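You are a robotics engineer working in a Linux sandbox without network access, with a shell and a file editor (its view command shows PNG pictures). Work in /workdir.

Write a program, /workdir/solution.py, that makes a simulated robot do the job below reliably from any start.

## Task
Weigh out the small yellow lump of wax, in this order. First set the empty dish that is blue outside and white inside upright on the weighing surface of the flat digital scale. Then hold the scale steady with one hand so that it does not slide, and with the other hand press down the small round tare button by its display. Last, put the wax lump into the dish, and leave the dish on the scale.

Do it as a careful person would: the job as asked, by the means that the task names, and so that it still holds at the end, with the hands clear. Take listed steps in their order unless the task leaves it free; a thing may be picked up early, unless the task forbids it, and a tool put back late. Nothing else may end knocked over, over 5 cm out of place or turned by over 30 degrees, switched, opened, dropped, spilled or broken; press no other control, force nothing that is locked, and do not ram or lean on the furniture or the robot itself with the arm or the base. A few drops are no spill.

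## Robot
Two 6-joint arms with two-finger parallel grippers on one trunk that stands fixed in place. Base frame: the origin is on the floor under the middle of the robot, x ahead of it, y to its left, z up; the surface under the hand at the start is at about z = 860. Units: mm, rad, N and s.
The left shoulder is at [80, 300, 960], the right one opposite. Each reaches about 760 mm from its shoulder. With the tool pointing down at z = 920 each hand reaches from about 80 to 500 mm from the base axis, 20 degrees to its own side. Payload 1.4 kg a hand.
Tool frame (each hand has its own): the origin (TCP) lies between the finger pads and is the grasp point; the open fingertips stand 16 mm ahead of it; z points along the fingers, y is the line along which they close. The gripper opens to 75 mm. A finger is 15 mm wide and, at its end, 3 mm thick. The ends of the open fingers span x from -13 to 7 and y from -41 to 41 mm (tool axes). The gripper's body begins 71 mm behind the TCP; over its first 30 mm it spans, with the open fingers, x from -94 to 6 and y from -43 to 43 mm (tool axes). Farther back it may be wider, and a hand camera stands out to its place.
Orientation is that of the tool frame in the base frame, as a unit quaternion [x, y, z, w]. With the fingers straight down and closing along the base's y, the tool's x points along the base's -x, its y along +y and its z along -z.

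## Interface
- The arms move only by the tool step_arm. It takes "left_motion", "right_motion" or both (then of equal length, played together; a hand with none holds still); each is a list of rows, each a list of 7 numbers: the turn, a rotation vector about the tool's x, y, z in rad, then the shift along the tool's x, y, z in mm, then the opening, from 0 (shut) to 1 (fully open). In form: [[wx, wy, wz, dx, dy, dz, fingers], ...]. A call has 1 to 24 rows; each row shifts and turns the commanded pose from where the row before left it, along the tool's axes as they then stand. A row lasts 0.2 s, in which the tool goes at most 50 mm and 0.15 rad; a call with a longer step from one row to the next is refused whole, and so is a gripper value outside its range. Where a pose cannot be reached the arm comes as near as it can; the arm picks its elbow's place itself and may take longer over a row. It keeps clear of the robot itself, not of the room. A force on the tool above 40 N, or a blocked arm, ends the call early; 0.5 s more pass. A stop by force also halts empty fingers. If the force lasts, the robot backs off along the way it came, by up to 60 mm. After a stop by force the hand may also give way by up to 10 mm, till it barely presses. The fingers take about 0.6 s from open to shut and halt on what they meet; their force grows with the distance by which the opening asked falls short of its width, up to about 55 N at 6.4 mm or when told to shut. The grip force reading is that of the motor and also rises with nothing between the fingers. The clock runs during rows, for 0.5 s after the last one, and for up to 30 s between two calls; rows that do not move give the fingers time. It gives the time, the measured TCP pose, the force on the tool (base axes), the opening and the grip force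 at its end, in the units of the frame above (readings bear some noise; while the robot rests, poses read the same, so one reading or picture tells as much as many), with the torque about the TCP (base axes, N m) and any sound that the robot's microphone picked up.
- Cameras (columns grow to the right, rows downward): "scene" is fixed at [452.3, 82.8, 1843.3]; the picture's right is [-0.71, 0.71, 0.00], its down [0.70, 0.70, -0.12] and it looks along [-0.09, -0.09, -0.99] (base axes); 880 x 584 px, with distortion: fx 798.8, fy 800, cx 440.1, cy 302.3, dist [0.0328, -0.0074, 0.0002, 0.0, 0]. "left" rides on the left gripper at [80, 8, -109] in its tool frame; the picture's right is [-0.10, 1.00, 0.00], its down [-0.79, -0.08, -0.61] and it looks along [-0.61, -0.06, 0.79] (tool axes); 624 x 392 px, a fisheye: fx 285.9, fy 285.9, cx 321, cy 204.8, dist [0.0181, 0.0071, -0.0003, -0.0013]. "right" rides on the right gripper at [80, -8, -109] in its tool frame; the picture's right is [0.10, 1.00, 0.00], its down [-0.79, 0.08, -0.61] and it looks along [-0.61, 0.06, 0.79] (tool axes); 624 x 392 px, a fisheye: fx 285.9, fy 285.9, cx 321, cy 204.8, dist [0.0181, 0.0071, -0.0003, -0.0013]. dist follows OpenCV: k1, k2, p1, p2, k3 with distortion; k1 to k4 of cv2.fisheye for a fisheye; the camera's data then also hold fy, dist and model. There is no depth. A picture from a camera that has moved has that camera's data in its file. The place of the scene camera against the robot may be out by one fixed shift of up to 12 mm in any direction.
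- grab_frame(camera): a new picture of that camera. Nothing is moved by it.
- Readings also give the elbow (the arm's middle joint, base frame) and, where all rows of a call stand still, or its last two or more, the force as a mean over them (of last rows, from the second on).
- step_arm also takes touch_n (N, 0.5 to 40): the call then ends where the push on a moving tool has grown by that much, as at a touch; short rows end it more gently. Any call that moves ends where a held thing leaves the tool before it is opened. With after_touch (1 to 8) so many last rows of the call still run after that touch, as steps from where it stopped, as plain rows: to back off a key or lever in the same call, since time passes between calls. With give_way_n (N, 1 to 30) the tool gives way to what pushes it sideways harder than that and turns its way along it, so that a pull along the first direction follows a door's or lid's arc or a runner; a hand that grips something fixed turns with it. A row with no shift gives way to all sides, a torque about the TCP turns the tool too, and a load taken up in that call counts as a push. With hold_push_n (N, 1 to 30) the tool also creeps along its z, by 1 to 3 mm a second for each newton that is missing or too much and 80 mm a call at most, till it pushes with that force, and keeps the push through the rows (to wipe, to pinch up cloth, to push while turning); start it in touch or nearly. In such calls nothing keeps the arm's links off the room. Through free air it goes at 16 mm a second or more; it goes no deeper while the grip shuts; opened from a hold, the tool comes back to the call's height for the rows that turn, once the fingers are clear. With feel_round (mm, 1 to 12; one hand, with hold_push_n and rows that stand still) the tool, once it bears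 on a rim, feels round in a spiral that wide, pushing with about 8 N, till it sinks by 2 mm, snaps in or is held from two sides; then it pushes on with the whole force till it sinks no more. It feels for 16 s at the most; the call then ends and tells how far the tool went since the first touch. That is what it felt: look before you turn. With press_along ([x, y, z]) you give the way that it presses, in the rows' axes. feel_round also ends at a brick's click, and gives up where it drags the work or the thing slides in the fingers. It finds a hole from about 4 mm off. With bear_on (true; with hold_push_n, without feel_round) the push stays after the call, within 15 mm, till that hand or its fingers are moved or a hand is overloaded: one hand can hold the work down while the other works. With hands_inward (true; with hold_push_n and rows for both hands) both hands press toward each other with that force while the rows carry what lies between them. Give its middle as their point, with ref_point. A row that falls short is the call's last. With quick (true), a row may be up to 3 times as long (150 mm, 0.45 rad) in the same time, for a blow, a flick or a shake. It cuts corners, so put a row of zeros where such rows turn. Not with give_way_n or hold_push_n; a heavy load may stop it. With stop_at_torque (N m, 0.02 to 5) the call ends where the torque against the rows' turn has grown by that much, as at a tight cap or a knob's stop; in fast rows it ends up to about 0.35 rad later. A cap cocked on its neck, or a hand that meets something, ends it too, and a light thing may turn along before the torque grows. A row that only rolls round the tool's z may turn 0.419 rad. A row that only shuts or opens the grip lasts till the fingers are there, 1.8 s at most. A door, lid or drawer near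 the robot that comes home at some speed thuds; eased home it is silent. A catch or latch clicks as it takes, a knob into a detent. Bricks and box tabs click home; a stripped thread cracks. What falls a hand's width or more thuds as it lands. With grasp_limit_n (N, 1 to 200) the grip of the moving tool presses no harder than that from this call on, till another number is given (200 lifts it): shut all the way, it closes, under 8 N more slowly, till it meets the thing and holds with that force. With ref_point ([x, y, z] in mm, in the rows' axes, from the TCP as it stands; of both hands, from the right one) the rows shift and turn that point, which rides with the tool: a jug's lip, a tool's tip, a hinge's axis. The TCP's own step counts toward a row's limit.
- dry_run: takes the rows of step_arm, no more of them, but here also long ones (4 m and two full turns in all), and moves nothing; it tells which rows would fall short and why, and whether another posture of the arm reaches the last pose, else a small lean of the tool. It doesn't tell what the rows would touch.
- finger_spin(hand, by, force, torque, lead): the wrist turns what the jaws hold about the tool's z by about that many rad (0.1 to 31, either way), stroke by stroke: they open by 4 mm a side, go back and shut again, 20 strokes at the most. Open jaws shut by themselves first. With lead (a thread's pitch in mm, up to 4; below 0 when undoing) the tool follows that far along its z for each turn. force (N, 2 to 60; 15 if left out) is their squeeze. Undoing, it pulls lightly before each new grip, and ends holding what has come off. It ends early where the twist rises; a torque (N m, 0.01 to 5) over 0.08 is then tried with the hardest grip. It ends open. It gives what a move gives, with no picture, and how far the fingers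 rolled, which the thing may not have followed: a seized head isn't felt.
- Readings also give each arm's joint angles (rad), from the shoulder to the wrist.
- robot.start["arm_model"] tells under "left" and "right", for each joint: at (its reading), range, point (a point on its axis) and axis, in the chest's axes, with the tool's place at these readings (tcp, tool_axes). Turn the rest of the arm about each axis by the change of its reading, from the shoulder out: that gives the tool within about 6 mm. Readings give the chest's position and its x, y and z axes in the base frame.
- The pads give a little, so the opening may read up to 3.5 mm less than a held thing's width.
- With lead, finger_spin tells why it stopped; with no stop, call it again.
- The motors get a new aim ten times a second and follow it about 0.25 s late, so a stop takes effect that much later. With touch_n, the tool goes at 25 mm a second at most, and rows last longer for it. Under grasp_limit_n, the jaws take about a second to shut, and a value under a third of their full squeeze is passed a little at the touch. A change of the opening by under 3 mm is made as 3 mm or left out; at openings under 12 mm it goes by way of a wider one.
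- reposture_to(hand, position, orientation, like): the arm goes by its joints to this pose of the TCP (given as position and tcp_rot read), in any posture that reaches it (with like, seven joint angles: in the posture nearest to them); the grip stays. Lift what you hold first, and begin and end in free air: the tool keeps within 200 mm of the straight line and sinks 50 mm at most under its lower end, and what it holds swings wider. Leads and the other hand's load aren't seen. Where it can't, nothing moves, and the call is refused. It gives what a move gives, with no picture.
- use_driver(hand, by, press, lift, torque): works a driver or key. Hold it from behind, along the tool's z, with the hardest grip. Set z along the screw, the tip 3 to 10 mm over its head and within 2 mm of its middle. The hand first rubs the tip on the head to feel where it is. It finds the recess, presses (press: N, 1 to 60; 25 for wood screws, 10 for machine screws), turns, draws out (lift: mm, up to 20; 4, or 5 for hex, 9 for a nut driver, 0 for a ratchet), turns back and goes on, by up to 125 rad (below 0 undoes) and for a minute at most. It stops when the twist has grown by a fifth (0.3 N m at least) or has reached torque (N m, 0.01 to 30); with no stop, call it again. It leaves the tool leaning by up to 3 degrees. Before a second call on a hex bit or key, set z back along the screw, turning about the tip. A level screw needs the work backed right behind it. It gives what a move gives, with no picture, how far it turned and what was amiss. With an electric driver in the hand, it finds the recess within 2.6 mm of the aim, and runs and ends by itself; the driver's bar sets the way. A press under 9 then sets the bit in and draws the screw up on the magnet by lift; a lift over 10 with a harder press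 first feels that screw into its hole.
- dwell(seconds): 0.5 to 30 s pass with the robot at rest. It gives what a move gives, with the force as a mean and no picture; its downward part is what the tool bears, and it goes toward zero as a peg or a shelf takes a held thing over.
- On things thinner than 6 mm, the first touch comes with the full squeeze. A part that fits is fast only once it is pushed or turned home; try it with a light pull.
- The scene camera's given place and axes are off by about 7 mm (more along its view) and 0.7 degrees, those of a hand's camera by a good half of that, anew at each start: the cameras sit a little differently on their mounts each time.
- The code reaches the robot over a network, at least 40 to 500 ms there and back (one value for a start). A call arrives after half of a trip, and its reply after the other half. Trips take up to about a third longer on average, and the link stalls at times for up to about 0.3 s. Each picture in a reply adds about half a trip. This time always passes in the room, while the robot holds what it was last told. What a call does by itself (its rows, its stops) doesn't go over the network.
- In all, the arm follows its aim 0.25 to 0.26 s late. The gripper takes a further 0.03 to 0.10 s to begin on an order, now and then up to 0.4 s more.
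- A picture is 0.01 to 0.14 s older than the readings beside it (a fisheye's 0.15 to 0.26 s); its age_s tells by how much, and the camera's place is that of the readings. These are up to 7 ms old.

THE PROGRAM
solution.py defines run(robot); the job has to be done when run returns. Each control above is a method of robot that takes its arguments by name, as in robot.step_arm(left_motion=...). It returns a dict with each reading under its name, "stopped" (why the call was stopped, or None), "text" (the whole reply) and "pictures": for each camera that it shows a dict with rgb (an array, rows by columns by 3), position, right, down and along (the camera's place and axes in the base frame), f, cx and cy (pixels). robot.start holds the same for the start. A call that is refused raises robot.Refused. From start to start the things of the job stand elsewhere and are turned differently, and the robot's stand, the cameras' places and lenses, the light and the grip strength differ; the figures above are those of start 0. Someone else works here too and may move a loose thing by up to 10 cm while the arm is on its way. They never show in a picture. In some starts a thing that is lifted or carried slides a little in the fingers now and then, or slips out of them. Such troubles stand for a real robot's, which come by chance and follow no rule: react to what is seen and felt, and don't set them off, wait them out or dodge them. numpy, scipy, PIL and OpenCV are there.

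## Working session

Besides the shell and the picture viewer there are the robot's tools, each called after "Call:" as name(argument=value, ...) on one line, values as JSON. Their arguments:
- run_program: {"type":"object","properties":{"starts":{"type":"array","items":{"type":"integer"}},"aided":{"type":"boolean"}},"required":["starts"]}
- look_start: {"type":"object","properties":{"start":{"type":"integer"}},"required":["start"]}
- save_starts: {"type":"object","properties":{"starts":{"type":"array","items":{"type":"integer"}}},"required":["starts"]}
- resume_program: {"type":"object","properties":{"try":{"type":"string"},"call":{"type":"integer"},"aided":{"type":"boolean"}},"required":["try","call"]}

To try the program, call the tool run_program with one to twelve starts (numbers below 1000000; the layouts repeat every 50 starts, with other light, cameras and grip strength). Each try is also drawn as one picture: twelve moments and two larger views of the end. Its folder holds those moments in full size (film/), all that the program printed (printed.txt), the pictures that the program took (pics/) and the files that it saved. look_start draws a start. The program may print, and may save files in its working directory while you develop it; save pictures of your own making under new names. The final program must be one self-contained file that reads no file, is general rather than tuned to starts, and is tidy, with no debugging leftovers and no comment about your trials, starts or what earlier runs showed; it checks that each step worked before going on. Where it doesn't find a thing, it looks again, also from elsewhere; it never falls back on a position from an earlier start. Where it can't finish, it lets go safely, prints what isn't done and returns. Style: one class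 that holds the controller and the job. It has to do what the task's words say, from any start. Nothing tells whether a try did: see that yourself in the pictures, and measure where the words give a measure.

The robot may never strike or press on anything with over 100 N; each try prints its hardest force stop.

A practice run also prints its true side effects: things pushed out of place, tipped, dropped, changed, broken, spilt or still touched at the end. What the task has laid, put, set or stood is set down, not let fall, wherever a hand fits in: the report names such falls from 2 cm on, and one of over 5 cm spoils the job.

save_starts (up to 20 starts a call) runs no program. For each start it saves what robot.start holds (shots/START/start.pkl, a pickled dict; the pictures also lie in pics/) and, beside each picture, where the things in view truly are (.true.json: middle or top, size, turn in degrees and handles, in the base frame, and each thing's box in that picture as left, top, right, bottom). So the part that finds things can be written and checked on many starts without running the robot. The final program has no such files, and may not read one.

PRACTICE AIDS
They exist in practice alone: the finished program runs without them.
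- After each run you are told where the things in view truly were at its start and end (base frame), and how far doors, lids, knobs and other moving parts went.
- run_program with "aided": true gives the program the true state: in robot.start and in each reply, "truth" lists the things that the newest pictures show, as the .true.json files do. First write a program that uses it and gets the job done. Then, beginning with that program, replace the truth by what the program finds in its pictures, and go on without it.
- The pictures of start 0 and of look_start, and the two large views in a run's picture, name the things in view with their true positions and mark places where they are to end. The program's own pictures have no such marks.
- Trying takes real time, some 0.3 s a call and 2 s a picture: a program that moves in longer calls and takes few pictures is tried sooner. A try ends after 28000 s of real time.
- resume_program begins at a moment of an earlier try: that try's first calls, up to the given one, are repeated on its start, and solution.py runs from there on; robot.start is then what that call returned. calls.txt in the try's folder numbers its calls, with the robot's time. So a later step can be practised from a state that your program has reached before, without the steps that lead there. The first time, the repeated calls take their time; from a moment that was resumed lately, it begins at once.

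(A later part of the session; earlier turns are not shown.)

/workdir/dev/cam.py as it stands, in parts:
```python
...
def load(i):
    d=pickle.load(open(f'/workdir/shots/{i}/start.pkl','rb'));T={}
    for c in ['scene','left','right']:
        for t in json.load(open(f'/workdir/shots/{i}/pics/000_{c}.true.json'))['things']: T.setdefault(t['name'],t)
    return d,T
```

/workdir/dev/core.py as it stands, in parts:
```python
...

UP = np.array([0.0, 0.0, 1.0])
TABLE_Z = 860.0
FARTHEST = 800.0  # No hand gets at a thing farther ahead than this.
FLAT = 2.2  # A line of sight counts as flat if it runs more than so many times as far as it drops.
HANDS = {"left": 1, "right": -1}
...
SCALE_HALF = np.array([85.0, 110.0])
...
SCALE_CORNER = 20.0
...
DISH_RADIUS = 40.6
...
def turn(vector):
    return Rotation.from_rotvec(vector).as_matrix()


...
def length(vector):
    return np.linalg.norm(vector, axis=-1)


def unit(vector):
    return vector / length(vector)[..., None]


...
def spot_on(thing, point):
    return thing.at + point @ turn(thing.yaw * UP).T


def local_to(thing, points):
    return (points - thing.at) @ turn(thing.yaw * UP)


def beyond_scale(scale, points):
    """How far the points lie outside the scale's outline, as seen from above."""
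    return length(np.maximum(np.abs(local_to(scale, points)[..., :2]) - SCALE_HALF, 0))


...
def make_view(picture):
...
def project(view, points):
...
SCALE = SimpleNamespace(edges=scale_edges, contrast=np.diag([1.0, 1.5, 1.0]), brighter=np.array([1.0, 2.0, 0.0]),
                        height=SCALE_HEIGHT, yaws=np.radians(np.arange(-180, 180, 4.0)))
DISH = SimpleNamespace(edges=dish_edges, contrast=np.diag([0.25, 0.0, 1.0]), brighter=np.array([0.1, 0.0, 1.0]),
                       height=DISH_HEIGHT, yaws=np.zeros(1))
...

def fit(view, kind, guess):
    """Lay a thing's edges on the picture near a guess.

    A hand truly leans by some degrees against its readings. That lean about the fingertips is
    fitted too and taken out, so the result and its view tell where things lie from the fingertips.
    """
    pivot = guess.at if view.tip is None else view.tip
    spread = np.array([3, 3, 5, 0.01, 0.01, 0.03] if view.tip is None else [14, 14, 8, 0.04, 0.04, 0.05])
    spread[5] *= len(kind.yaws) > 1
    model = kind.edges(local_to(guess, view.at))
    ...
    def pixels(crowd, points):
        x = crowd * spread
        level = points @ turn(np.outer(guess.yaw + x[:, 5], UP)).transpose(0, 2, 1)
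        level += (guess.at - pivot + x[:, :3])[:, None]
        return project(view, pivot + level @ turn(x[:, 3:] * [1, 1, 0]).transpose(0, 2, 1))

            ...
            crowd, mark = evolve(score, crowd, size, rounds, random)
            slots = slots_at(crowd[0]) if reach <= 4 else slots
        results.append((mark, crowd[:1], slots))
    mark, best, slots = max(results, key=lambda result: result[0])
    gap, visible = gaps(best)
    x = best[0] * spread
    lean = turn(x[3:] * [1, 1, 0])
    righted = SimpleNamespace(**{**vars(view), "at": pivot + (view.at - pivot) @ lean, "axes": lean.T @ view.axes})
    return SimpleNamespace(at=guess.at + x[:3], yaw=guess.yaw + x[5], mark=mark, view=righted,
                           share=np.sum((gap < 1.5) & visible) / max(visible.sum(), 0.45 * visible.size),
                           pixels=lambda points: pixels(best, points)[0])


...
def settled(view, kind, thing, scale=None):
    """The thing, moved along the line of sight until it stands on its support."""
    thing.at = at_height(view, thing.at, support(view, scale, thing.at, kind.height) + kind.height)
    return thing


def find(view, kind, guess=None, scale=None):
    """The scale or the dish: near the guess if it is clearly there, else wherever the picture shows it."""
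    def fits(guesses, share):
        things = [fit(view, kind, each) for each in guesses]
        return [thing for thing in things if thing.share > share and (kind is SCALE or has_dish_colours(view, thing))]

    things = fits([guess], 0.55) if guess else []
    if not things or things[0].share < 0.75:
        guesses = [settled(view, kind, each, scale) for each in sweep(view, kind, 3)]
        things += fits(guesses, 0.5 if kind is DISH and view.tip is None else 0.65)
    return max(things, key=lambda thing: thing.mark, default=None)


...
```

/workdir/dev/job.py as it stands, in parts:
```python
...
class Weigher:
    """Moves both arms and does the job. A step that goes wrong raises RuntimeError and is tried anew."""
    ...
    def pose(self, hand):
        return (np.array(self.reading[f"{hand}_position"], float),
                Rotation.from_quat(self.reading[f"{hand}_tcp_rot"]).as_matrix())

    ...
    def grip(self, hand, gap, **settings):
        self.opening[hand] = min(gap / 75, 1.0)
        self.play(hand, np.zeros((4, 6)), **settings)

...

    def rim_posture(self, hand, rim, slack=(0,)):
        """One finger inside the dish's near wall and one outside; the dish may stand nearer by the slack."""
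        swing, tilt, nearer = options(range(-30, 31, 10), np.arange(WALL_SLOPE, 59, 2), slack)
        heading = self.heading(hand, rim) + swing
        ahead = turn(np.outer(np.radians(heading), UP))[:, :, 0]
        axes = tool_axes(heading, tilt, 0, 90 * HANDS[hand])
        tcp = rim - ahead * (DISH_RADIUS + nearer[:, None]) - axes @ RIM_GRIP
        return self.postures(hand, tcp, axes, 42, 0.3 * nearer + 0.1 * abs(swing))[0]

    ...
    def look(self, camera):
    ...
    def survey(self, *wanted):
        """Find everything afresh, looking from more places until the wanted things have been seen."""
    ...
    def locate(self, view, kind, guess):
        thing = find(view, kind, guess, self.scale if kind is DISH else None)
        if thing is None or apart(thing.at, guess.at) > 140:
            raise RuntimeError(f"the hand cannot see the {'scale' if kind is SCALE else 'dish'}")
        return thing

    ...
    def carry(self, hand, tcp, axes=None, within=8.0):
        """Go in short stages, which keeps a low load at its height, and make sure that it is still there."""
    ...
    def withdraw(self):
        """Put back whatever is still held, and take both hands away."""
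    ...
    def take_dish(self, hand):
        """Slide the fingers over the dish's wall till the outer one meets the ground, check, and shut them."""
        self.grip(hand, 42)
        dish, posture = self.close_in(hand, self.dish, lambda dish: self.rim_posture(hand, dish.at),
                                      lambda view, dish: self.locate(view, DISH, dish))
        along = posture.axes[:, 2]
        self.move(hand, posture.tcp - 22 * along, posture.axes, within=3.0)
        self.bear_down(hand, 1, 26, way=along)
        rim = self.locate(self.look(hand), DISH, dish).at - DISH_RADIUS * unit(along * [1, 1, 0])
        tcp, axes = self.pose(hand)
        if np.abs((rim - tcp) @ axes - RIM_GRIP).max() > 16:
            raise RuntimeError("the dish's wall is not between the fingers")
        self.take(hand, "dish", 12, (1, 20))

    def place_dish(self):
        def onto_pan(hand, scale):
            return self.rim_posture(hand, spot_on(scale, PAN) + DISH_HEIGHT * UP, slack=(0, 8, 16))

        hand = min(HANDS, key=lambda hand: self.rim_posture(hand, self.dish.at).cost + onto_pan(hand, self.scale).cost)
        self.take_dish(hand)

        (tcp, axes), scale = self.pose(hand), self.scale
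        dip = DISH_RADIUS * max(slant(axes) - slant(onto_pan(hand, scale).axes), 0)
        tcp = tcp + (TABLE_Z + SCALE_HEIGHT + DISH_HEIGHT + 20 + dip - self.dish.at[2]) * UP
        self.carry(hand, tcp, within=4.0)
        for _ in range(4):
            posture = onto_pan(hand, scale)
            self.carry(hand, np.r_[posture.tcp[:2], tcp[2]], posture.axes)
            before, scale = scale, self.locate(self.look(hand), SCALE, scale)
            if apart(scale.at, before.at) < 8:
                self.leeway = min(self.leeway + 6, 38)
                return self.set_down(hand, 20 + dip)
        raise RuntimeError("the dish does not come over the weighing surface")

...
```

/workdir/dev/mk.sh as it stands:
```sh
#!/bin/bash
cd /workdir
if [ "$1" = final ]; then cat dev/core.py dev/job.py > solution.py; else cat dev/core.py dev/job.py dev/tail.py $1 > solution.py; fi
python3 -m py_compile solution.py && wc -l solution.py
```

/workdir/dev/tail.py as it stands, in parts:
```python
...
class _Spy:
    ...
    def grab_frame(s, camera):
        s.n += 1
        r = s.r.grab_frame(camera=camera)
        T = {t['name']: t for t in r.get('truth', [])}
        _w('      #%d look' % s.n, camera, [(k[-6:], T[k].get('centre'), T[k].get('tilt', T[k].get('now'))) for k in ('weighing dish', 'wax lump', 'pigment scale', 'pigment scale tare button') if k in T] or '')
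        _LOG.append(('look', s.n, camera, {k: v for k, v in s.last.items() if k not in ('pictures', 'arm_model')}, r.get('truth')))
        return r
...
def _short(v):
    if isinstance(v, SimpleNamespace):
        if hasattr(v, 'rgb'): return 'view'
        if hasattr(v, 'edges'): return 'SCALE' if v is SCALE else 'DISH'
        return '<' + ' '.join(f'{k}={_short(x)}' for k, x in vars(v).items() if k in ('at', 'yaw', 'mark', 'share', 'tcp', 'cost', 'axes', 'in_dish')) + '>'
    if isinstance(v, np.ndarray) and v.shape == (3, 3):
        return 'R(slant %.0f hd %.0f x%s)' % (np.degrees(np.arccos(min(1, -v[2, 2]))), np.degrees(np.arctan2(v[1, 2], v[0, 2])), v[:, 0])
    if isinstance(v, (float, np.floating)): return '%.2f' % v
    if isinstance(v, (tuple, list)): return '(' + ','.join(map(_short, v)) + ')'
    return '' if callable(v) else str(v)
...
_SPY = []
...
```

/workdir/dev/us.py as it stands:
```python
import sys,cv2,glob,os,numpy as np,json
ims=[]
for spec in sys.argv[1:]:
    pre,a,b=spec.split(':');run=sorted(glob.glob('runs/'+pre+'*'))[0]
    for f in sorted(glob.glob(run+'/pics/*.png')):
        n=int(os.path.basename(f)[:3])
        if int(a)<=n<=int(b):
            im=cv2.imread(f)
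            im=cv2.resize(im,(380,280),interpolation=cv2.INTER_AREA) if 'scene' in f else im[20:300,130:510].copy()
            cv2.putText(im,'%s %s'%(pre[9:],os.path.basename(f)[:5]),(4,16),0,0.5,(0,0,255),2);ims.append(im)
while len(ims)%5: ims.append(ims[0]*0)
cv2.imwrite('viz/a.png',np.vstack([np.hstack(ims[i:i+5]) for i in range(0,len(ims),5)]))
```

View /workdir/viz/a.png

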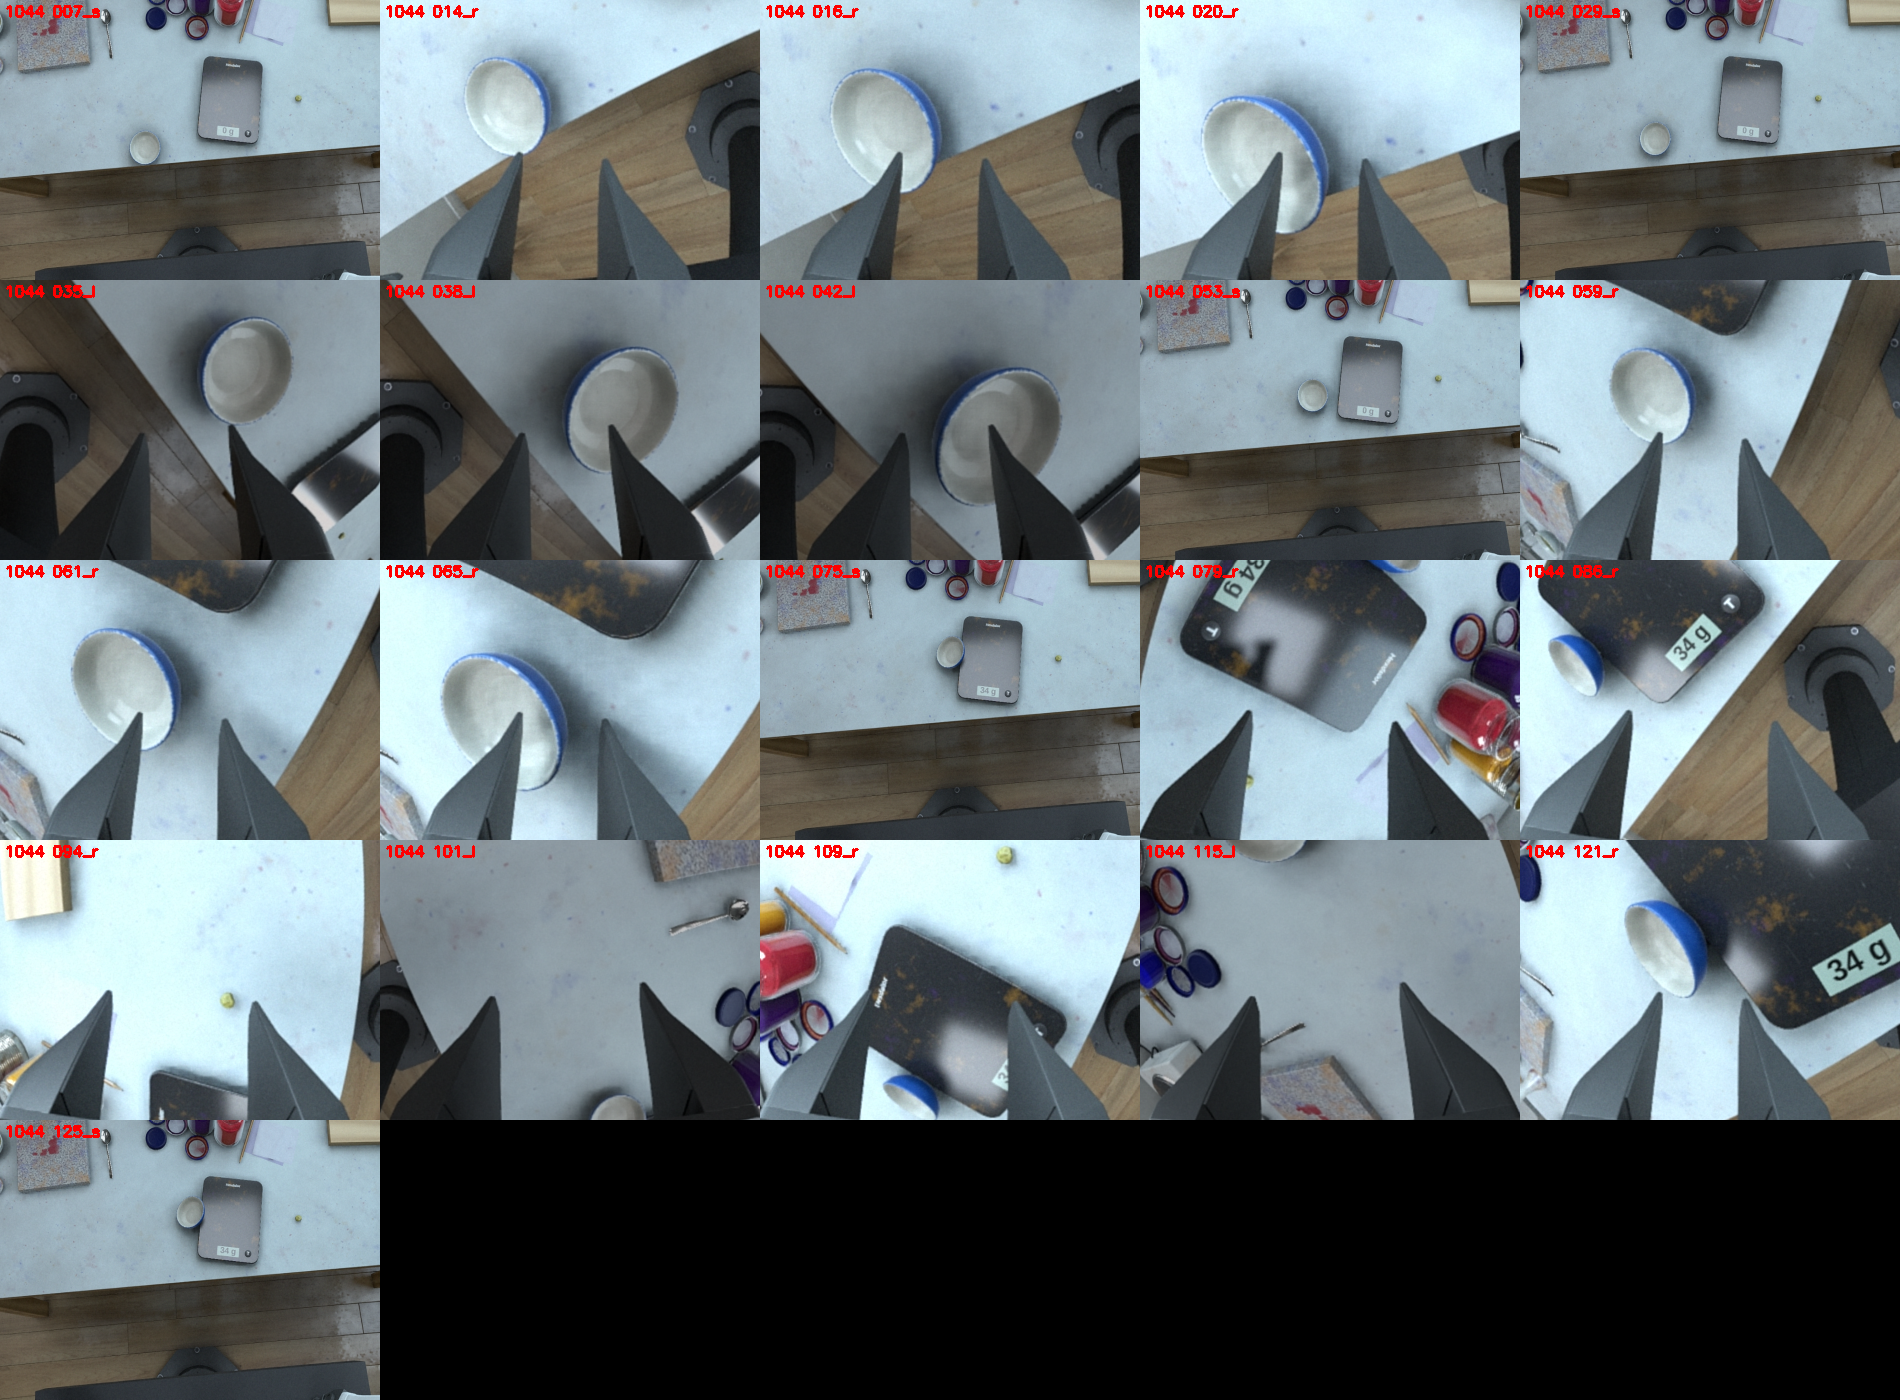

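```bash
cd /workdir; cp dev/core.py dev/core_v4.py; cp dev/job.py dev/job_v4.py; python3 - <<'E'
def sub(s,a,b):
    assert s.count(a)==1,(a,s.count(a)); return s.replace(a,b)
p='dev/core.py'; s=open(p).read()
s=sub(s,'UP = np.array([0.0, 0.0, 1.0])\n','UP = np.array([0.0, 0.0, 1.0])\nLEVEL = np.zeros(3)\n')
s=sub(s,'def fit(view, kind, guess):\n    """Lay a thing\'s edges on the picture near a guess.','def fit(view, kind, guess, cant):\n    """Lay a thing\'s edges on the picture near a guess, canted by a rotation vector.')
s=sub(s,'level = points @ turn(np.outer(guess.yaw + x[:, 5], UP)).transpose(0, 2, 1)\n        level += (guess.at - pivot + x[:, :3])[:, None]\n        return project(view, pivot + level @',
 'placed = points @ (turn(cant) @ turn(np.outer(guess.yaw + x[:, 5], UP))).transpose(0, 2, 1)\n        placed += (guess.at - pivot + x[:, :3])[:, None]\n        return project(view, pivot + placed @')
s=sub(s,'yaw=guess.yaw + x[5], mark=mark, view=righted,','yaw=guess.yaw + x[5], cant=cant, mark=mark, view=righted,')
s=sub(s,'def find(view, kind, guess=None, scale=None):','''def cants(scale, place):
    """How a dish may stand at a place: level or, close beside the scale, also leaning on its edge."""
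    if not scale or not 10 < beyond_scale(scale, place) < 50:
        return [LEVEL]
    inner = np.r_[SCALE_HALF - SCALE_CORNER, np.inf]
    outward = unit(place - spot_on(scale, np.clip(local_to(scale, place), -inner, inner)))
    return np.outer(np.radians([0, 14, 26, 38, 50]), np.cross(UP, outward))


def find(view, kind, guess=None, scale=None):''')
s=sub(s,'things = [fit(view, kind, each) for each in guesses]','things = [fit(view, kind, each, cant) for each in guesses for cant in cants(scale, each.at)]')
open(p,'w').write(s)
p='dev/job.py'; s=open(p).read()
s=sub(s,'def rim_posture(self, hand, rim, slack=(0,)):','def rim_posture(self, hand, rim, cant=LEVEL, slack=(0,)):')
s=sub(s,'''        ahead = turn(np.outer(np.radians(heading), UP))[:, :, 0]
''','''        ahead = turn(np.outer(np.radians(heading), UP))[:, :, 0] @ turn(cant).T
''')
s=sub(s,'0.3 * nearer + 0.1 * abs(swing))[0]','0.3 * nearer + 0.1 * abs(swing) + 120 * abs(ahead[:, 2]))[0]')
s=sub(s,'lambda dish: self.rim_posture(hand, dish.at),','lambda dish: self.rim_posture(hand, dish.at, dish.cant),')
s=sub(s,'''        rim = self.locate(self.look(hand), DISH, dish).at - DISH_RADIUS * unit(along * [1, 1, 0])
''','''        dish = self.locate(self.look(hand), DISH, dish)
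        rim = dish.at - turn(dish.cant) @ unit(along * [1, 1, 0]) * DISH_RADIUS
''')
s=sub(s,'''        hand = min(HANDS, key=lambda hand: self.rim_posture(hand, self.dish.at).cost + onto_pan(hand, self.scale).cost)
''','''        hand = min(HANDS, key=lambda hand: self.rim_posture(hand, self.dish.at, self.dish.cant).cost
                   + onto_pan(hand, self.scale).cost)
''')
open(p,'w').write(s)
E
sed -i "s/k in ('at', 'yaw', 'mark'/k in ('at', 'cant', 'yaw', 'mark'/" dev/tail.py
dev/mk.sh; awk 'length>120' dev/core.py dev/job.py | wc -l; grep -n grab runs/060_start1044/calls.txt | sed -n 1,15p | cut -d: -f2 | tr '\n' ';'
python3 - <<'E'
import sys,json,glob,cv2,numpy as np,time
exec(open('dev/core.py').read())
np.set_printoptions(precision=2,suppress=True)
for f in sorted(glob.glob('runs/060_start1044/pics/*scene.png'))[1:9]:
    j=json.load(open(f[:-3]+'json')); j['rgb']=cv2.imread(f)[...,::-1]; j.setdefault('model','pinhole')
    v=make_view(j); s=settled(v,SCALE,find(v,SCALE)); t=time.time(); d=find(v,DISH,None,s)
    print(f[-13:], d and (settled(v,DISH,d,s).at, np.degrees(length(d.cant)), round(d.share,2), beyond_scale(s,d.at)), round(time.time()-t,1))
E
```

```text
1143 solution.py
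0
5 11.0 s grab_frame;9 27.6 s grab_frame;11 30.0 s grab_frame;14 36.1 s grab_frame;20 54.9 s grab_frame;24 70.4 s grab_frame;26 72.7 s grab_frame;29 78.8 s grab_frame;37 101.5 s grab_frame;41 115.9 s grab_frame;43 118.3 s grab_frame;46 124.4 s grab_frame;54 145.4 s grab_frame;57 156.3 s grab_frame;62 174.5 s grab_frame;007_scene.png (array([417.34, 124.9 , 890.  ]), np.float64(0.0), np.float64(0.98), np.float64(146.45188371768361)) 1.3
029_scene.png (array([442.37, 150.4 , 890.  ]), np.float64(0.0), np.float64(1.0), np.float64(171.054684771465)) 1.3
053_scene.png (array([493.48,  43.08, 890.  ]), np.float64(0.0), np.float64(1.0), np.float64(73.46794962512072)) 1.2
075_scene.png (array([550.99, -10.55, 890.  ]), np.float64(26.0), np.float64(0.98), np.float64(32.0952839803103)) 2.7
125_scene.png (array([550.91, -10.61, 890.  ]), np.float64(26.0), np.float64(0.98), np.float64(31.471354278658737)) 2.6
143_scene.png (array([550.86, -10.55, 890.  ]), np.float64(26.0), np.float64(0.98), np.float64(31.69574222725049)) 2.6
162_scene.png (array([550.89, -10.56, 890.  ]), np.float64(26.000000000000004), np.float64(0.98), np.float64(31.468808587698817)) 2.6
170_scene.png (array([550.9 , -10.49, 890.  ]), np.float64(26.0), np.float64(1.0), np.float64(31.730830449828062)) 2.6
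```

Call:
resume_program(try="060_start1044", call=53)

```text
start 1044: the program ran to its end; ended at 334 s after 76 calls; force stops 0; side effects: none; picture: runs/061_start1044/film.png
truly, at the start (base frame, mm): weighing dish middle [429.0, 130.0, 875.0], turned -98.0 degrees; pigment scale pan top [556.0, -118.0, 878.0], turned -101.0 degrees; pigment scale middle [538.0, -115.0, 869.0], turned -101.0 degrees; pigment scale tare button middle [443.0, -153.0, 879.0], slid to -0.0 (shut 0.0, open 2.0); wax lump middle [528.0, -309.0, 865.0], turned 92.0 degrees; white tissue middle [747.0, -274.0, 861.0], its own corners [[718.0, -200.0, 861.0], [677.0, -312.0, 860.0], [775.0, -348.0, 860.0], [816.0, -236.0, 862.0]], 100% lying open; lilac tissue middle [749.0, -253.0, 860.0], its own corners [[727.0, -176.0, 860.0], [676.0, -284.0, 860.0], [771.0, -329.0, 860.0], [822.0, -221.0, 860.0]], 100% lying open; granite grinding slab middle [765.0, 385.0, 870.0], turned -87.0 degrees; pigment spoon middle [750.0, 225.0, 867.0], turned 5.0 degrees; porcelain muller middle [685.0, 560.0, 911.0], turned -90.0 degrees; pencil middle [771.0, -192.0, 863.0], turned 157.0 degrees; red pigment jar middle [782.0, -133.0, 917.0], turned -90.0 degrees; mortar middle [536.0, 710.0, 905.0], turned -60.0 degrees; red-stained jar lid middle [747.0, -37.0, 865.0], turned 90.0 degrees; birch painting panel middle [780.0, -520.0, 869.0], turned -94.0 degrees; navy jar lid middle [784.0, 81.0, 865.0], turned -90.0 degrees
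truly, at the end (base frame, mm): weighing dish middle [550.0, -112.0, 893.0], turned 124.0 degrees; pigment scale pan top [556.0, -118.0, 878.0], turned -100.0 degrees; pigment scale middle [538.0, -115.0, 869.0], turned -100.0 degrees; pigment scale tare button middle [444.0, -154.0, 879.0], slid to -0.0 (shut 0.0, open 2.0); wax lump middle [550.0, -108.0, 891.0], turned 58.0 degrees; pestle middle [507.0, 729.0, 954.0], turned -34.0 degrees; mortar middle [536.0, 710.0, 905.0], turned -60.0 degrees; recipe card middle [480.0, -780.0, 860.0], its own corners [[438.0, -719.0, 860.0], [447.0, -846.0, 860.0], [522.0, -841.0, 860.0], [513.0, -714.0, 860.0]], 100% lying open; batch stamp middle [630.0, -720.0, 899.0], turned -90.0 degrees; porcelain muller middle [685.0, 560.0, 911.0], turned -90.0 degrees
truly, parts that move: pigment scale tare button slides from 0 (shut) to 2 (open) mm: -0 at the start, -0 to 2 on the way, -0 at the end
The wax is weighed out.
```

```bash
cd /workdir; r=$(ls -d runs/061*); grep -v '^  fit\|move\|^  find' $r/trace.txt | cut -c1-190 | head -48; ls $r/pics | grep png | head -24 | tr '\n' ' '
```

```text
  camera_shift  -> [-2.5  3.1  1.4]
  camera_shift  -> [ 3.3  5.3 -3. ]
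withdraw 
survey scale dish 
      #1 look scene 
  text_width  -> 41.00
  has_dish_colours  -> True
  has_dish_colours  -> True
place_dish 
  rim_posture  -> <tcp=[514.5   5.5 885.9] axes=R(slant 26 hd -12 x[ 0.2  1.  -0. ]) cost=25.49>
  rim_posture  -> <tcp=[520.9 -96.6 904.5] axes=R(slant 30 hd -41 x[ 0.7  0.7 -0. ]) cost=28.45>
  rim_posture  -> <tcp=[512.2 -18.  889.9] axes=R(slant 26 hd 1 x[ 0. -1. -0.]) cost=34.99>
  rim_posture  -> <tcp=[ 510.6 -148.6  904.4] axes=R(slant 26 hd 20 x[ 0.3 -0.9 -0. ]) cost=22.91>
      #2 t157.2 l 4  [300.2 518.9 960.6] F [ 0.  -0.2 -0.3] g 42.1 0.1  
  rim_posture  -> <tcp=[514.5   5.5 885.9] axes=R(slant 26 hd -12 x[ 0.2  1.  -0. ]) cost=25.48>
      #3 t162.8 l 24  [437.4 139.  958.1] F [ 3.  -0.9  1.5] g 42.1 0.2  
      #4 t166.0 l 13  [483.   15.2 956.8] F [-4.1  4.3 -2. ] g 42.1 0.0  
      #5 look left 
      tip in thing [-73.7  29.6  61.1]
      tip in thing [-69.2  10.3  44.2]
      tip in thing [-67.6  18.7  44.5]
      tip in thing [-65.7  27.7  44.4]
      tip in thing [-65.8  32.6  40. ]
  has_dish_colours  -> True
  has_dish_colours  -> True
  has_dish_colours  -> True
  has_dish_colours  -> True
  has_dish_colours  -> True
      tip in thing [-73.6  30.   62.7]
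      tip in thing [-69.2  10.4  44.1]
      tip in thing [-67.6  18.7  44.5]
      tip in thing [-65.6  27.6  44.2]
      tip in thing [-65.4  32.7  39.3]
      tip in thing [-300.9  132.2   63.1]
      tip in thing [-327.8  -19.9   50.8]
  has_dish_colours  -> True
  has_dish_colours  -> True
  has_dish_colours  -> True
  has_dish_colours  -> True
  has_dish_colours  -> False
  rim_posture  -> <tcp=[521.6  16.2 895.1] axes=R(slant 26 hd -11 x[ 0.2  1.  -0. ]) cost=19.22>
      #6 t171.8 l 4  [507.7  16.8 926. ] F [-4.3  3.4 -0.3] g 42.1 0.0  
      #7 look left 
      tip in thing [-51.3  25.9  37.4]
      tip in thing [-45.3  16.4  15.8]
      tip in thing [-44.8  19.2  13.9]
      tip in thing [-44.4  21.6  11.4]
      tip in thing [-57.6  26.4  21.1]
077_left.png 078_right.png 079_scene.png 085_left.png 087_left.png 091_left.png 097_left.png 105_scene.png 110_left.png 112_left.png 118_right.png 120_right.png 135_scene.png 139_right.png 142_right.png 146_right.png 157_right.png 164_scene.png 
```

```bash
cd /workdir; r=$(ls -d runs/061*); grep '^  fit DISH\|look\|grasp_limit_n.: 12\|hold_push' $r/trace.txt | cut -c1-120 | sed -n 9,44p; grep -o '"tilt[^,]*' -r $r | head -2; python3 dev/us.py 061_start1044:80:105
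```

```text
      #5 look left 
  fit DISH -> <at=[564.3  -9.9 882.2] yaw=0.00 cant=[-0.  0.  0.] mark=0.39 share=0.62>
  fit DISH -> <at=[559.8   9.4 899.1] yaw=0.00 cant=[-0.2  0.   0. ] mark=0.71 share=0.97>
  fit DISH -> <at=[558.3   0.9 898.7] yaw=0.00 cant=[-0.4  0.1  0. ] mark=0.83 share=0.97>
  fit DISH -> <at=[556.3  -8.  898.9] yaw=0.00 cant=[-0.7  0.1  0. ] mark=0.77 share=0.98>
  fit DISH -> <at=[556.5 -12.9 903.2] yaw=0.00 cant=[-0.9  0.2  0. ] mark=0.50 share=0.93>
  fit DISH -> <at=[564.2 -10.3 880.6] yaw=0.00 cant=[-0.  0.  0.] mark=0.40 share=0.62>
  fit DISH -> <at=[559.8   9.3 899.2] yaw=0.00 cant=[-0.2  0.   0. ] mark=0.72 share=0.97>
  fit DISH -> <at=[558.3   1.  898.7] yaw=0.00 cant=[-0.4  0.1  0. ] mark=0.83 share=0.97>
  fit DISH -> <at=[556.3  -7.9 899.1] yaw=0.00 cant=[-0.7  0.1  0. ] mark=0.77 share=0.98>
  fit DISH -> <at=[556.1 -13.  904. ] yaw=0.00 cant=[-0.9  0.2  0. ] mark=0.52 share=0.98>
  fit DISH -> <at=[ 791.5 -112.5  880.2] yaw=0.00 cant=[0. 0. 0.] mark=0.29 share=0.31>
  fit DISH -> <at=[818.4  39.6 892.5] yaw=0.00 cant=[0. 0. 0.] mark=0.58 share=1.00>
      #7 look left 
  fit DISH -> <at=[566.7  -4.5 875.1] yaw=0.00 cant=[-0.  0.  0.] mark=0.36 share=0.57>
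  fit DISH -> <at=[560.7   5.  896.7] yaw=0.00 cant=[-0.2  0.   0. ] mark=0.68 share=0.95>
  fit DISH -> <at=[560.2   2.2 898.6] yaw=0.00 cant=[-0.4  0.1  0. ] mark=0.80 share=0.96>
  fit DISH -> <at=[559.7  -0.2 901.1] yaw=0.00 cant=[-0.7  0.1  0. ] mark=0.76 share=0.96>
  fit DISH -> <at=[572.9  -5.  891.5] yaw=0.00 cant=[-0.9  0.2  0. ] mark=0.48 share=0.67>
  fit DISH -> <at=[566.8  -4.4 874.4] yaw=0.00 cant=[-0.  0.  0.] mark=0.38 share=0.57>
  fit DISH -> <at=[560.6   4.7 896.3] yaw=0.00 cant=[-0.2  0.   0. ] mark=0.67 share=0.94>
  fit DISH -> <at=[560.2   2.2 898.6] yaw=0.00 cant=[-0.4  0.1  0. ] mark=0.80 share=0.96>
  fit DISH -> <at=[559.7  -0.2 901.1] yaw=0.00 cant=[-0.7  0.1  0. ] mark=0.75 share=0.96>
  fit DISH -> <at=[572.4  -4.5 887.8] yaw=0.00 cant=[-0.9  0.2  0. ] mark=0.48 share=0.65>
  fit DISH -> <at=[353.5 122.5 878.2] yaw=0.00 cant=[0. 0. 0.] mark=0.36 share=0.45>
  fit DISH -> <at=[814.5  46.  892.4] yaw=0.00 cant=[0. 0. 0.] mark=0.55 share=0.92>
      #9 t181.7 l 18 {'hold_push_n': 1} [522.7  19.9 885.7] F [-6.3  4.3  0.9] g 42.1 0.1  
      #10 look left 
  fit DISH -> <at=[565.8  -6.8 876.1] yaw=0.00 cant=[-0.  0.  0.] mark=0.36 share=0.47>
  fit DISH -> <at=[561.3  -4.5 891.9] yaw=0.00 cant=[-0.2  0.   0. ] mark=0.59 share=0.94>
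  fit DISH -> <at=[562.2   0.1 896.3] yaw=0.00 cant=[-0.4  0.1  0. ] mark=0.71 share=0.94>
  fit DISH -> <at=[562.6   5.9 900.5] yaw=0.00 cant=[-0.7  0.1  0. ] mark=0.66 share=0.94>
  fit DISH -> <at=[574.6  -2.5 889.5] yaw=0.00 cant=[-0.9  0.2  0. ] mark=0.48 share=0.74>
      #11 t187.1 l 4 {'grasp_limit_n': 12} [527.2  18.1 884.3] F [-2.7  3.2  0.8] g 11.6 18.0  
      #15 look left 
      #16 t198.2 l 16 {'hold_push_n': 1} [520.4 -81.6 906. ] F [ 4.4 -3.9  3.7] g 8.5 7.7  
```

View /workdir/viz/a.png

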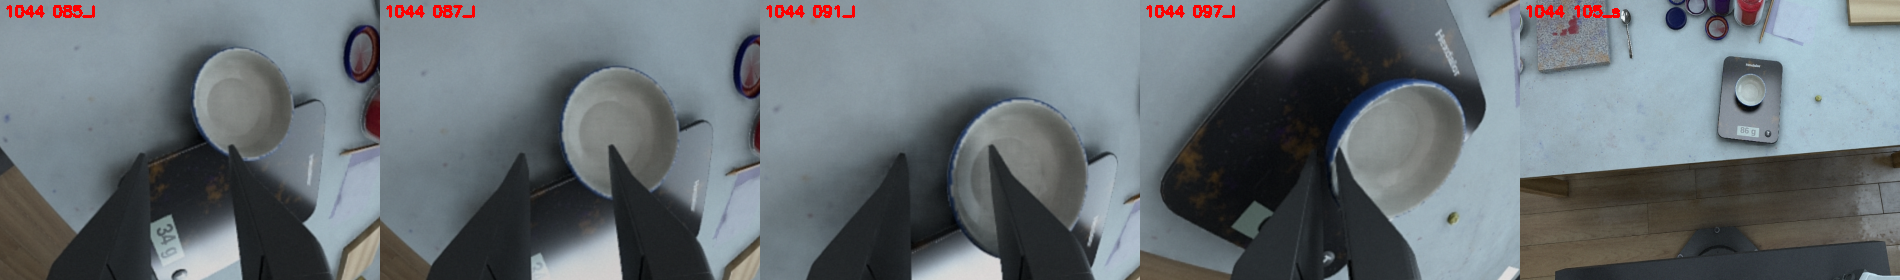

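```bash
cd /workdir; python3 - <<'E'
def sub(s,a,b):
    assert s.count(a)==1,(a,s.count(a)); return s.replace(a,b)
p='dev/core.py'; s=open(p).read()
s=sub(s,'not 10 < beyond_scale(scale, place) < 50','not 5 < beyond_scale(scale, place) < 60')
s=sub(s,'if not things or things[0].share < 0.75:','if all(thing.share < 0.75 for thing in things):')
open(p,'w').write(s)
E
cat > dev/exp16.py <<'E'

def run(robot):
    _SPY.append(_Spy(robot)); w = Weigher(_SPY[0])
    def truth():
        T = {t['name']: t for t in robot.grab_frame(camera='scene')['truth']}
        return T
    w.withdraw(); w.survey('scale', 'dish'); T0 = truth()
    key = [k for k in T0['pigment scale'] if 'turn' in k or 'yaw' in k][0]
    S = SimpleNamespace(at=np.array(T0['pigment scale']['centre'], float), yaw=np.radians(T0['pigment scale'][key]))
    out = {525: 2, 531: 14, 509: 8, 550: 20, 464: 28, 587: 40, 551: 5, 568: 12, 489: 5, 558: 12, 389: 18, 478: 25, 635: 8}.get(int(T0['weighing dish']['centre'][0]), 10)
    for _ in range(3):
        try:
            w.withdraw(); w.survey('scale', 'dish')
            w.take_dish('left'); w.carry('left', w.pose('left')[0] + 32 * UP, within=4.0)
            for _ in range(2):
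                d = [t for t in robot.grab_frame(camera='left')['truth'] if t['name'] == 'weighing dish'][0]['centre']
                w.carry('left', w.pose('left')[0] + (spot_on(S, np.array([-85. - out, 0, 0])) - d) * [1, 1, 0], within=3.0)
            w.grip('left', 40); w.load['left'] = None
            break
        except RuntimeError as e: print('setup', e)
    w.withdraw(); D = truth()['weighing dish']
    print('RELEASED', out, 'rests', round(float(beyond_scale(S, np.array(D['centre']))), 1), D['centre'][2], 'tilt', D.get('tilt'))
    def stop(): raise KeyError
    w.tare = stop
    try: w.run()
    except KeyError: print('dish placed; cant', )
E
dev/mk.sh dev/exp16.py; python3 -c "
import json;print([t for t in json.load(open(__import__('glob').glob('shots/*/pics/*scene.true.json')[0])) if t['name']=='pigment scale'])" 2>&1 | cut -c1-300
```

```text
1169 solution.py
Traceback (most recent call last):
  File "<string>", line 2, in <module>
    import json;print([t for t in json.load(open(__import__('glob').glob('shots/*/pics/*scene.true.json')[0])) if t['name']=='pigment scale'])
                                                                                                                  ~^^^^^^^^
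TypeError: string indices must be integers, not 'str'
```

```bash
cd /workdir; f=$(ls shots/*/pics/*scene.true.json | head -1); tr -d ' \n' < $f | grep -o '{"name":"pigmentscale",[^}]*}' | cut -c1-300; python3 - <<'E'
import json,glob
for n in (27,31,39,35,32,26,30,33):
    f=glob.glob('shots/%d/pics/*scene.true.json'%n)
    if f:
        j=json.load(open(f[0])); j=j if isinstance(j,list) else [v for v in j.values() if isinstance(v,list)][0]
        print(n,[t['centre'] for t in j if t['name']=='weighing dish'],end='; ')
E
```

```text
{"name":"pigmentscale","centre":[500.0,-21.0,869.0],"size":[170.0,220.0,18.0],"yaw":-95.0,"tilt":0,"foot_top_z":[860.0,878.0],"box":[227,271,446,484]}
27 [[464.0, 79.0, 875.0]]; 26 [[551.0, 281.0, 875.0]]; 
```

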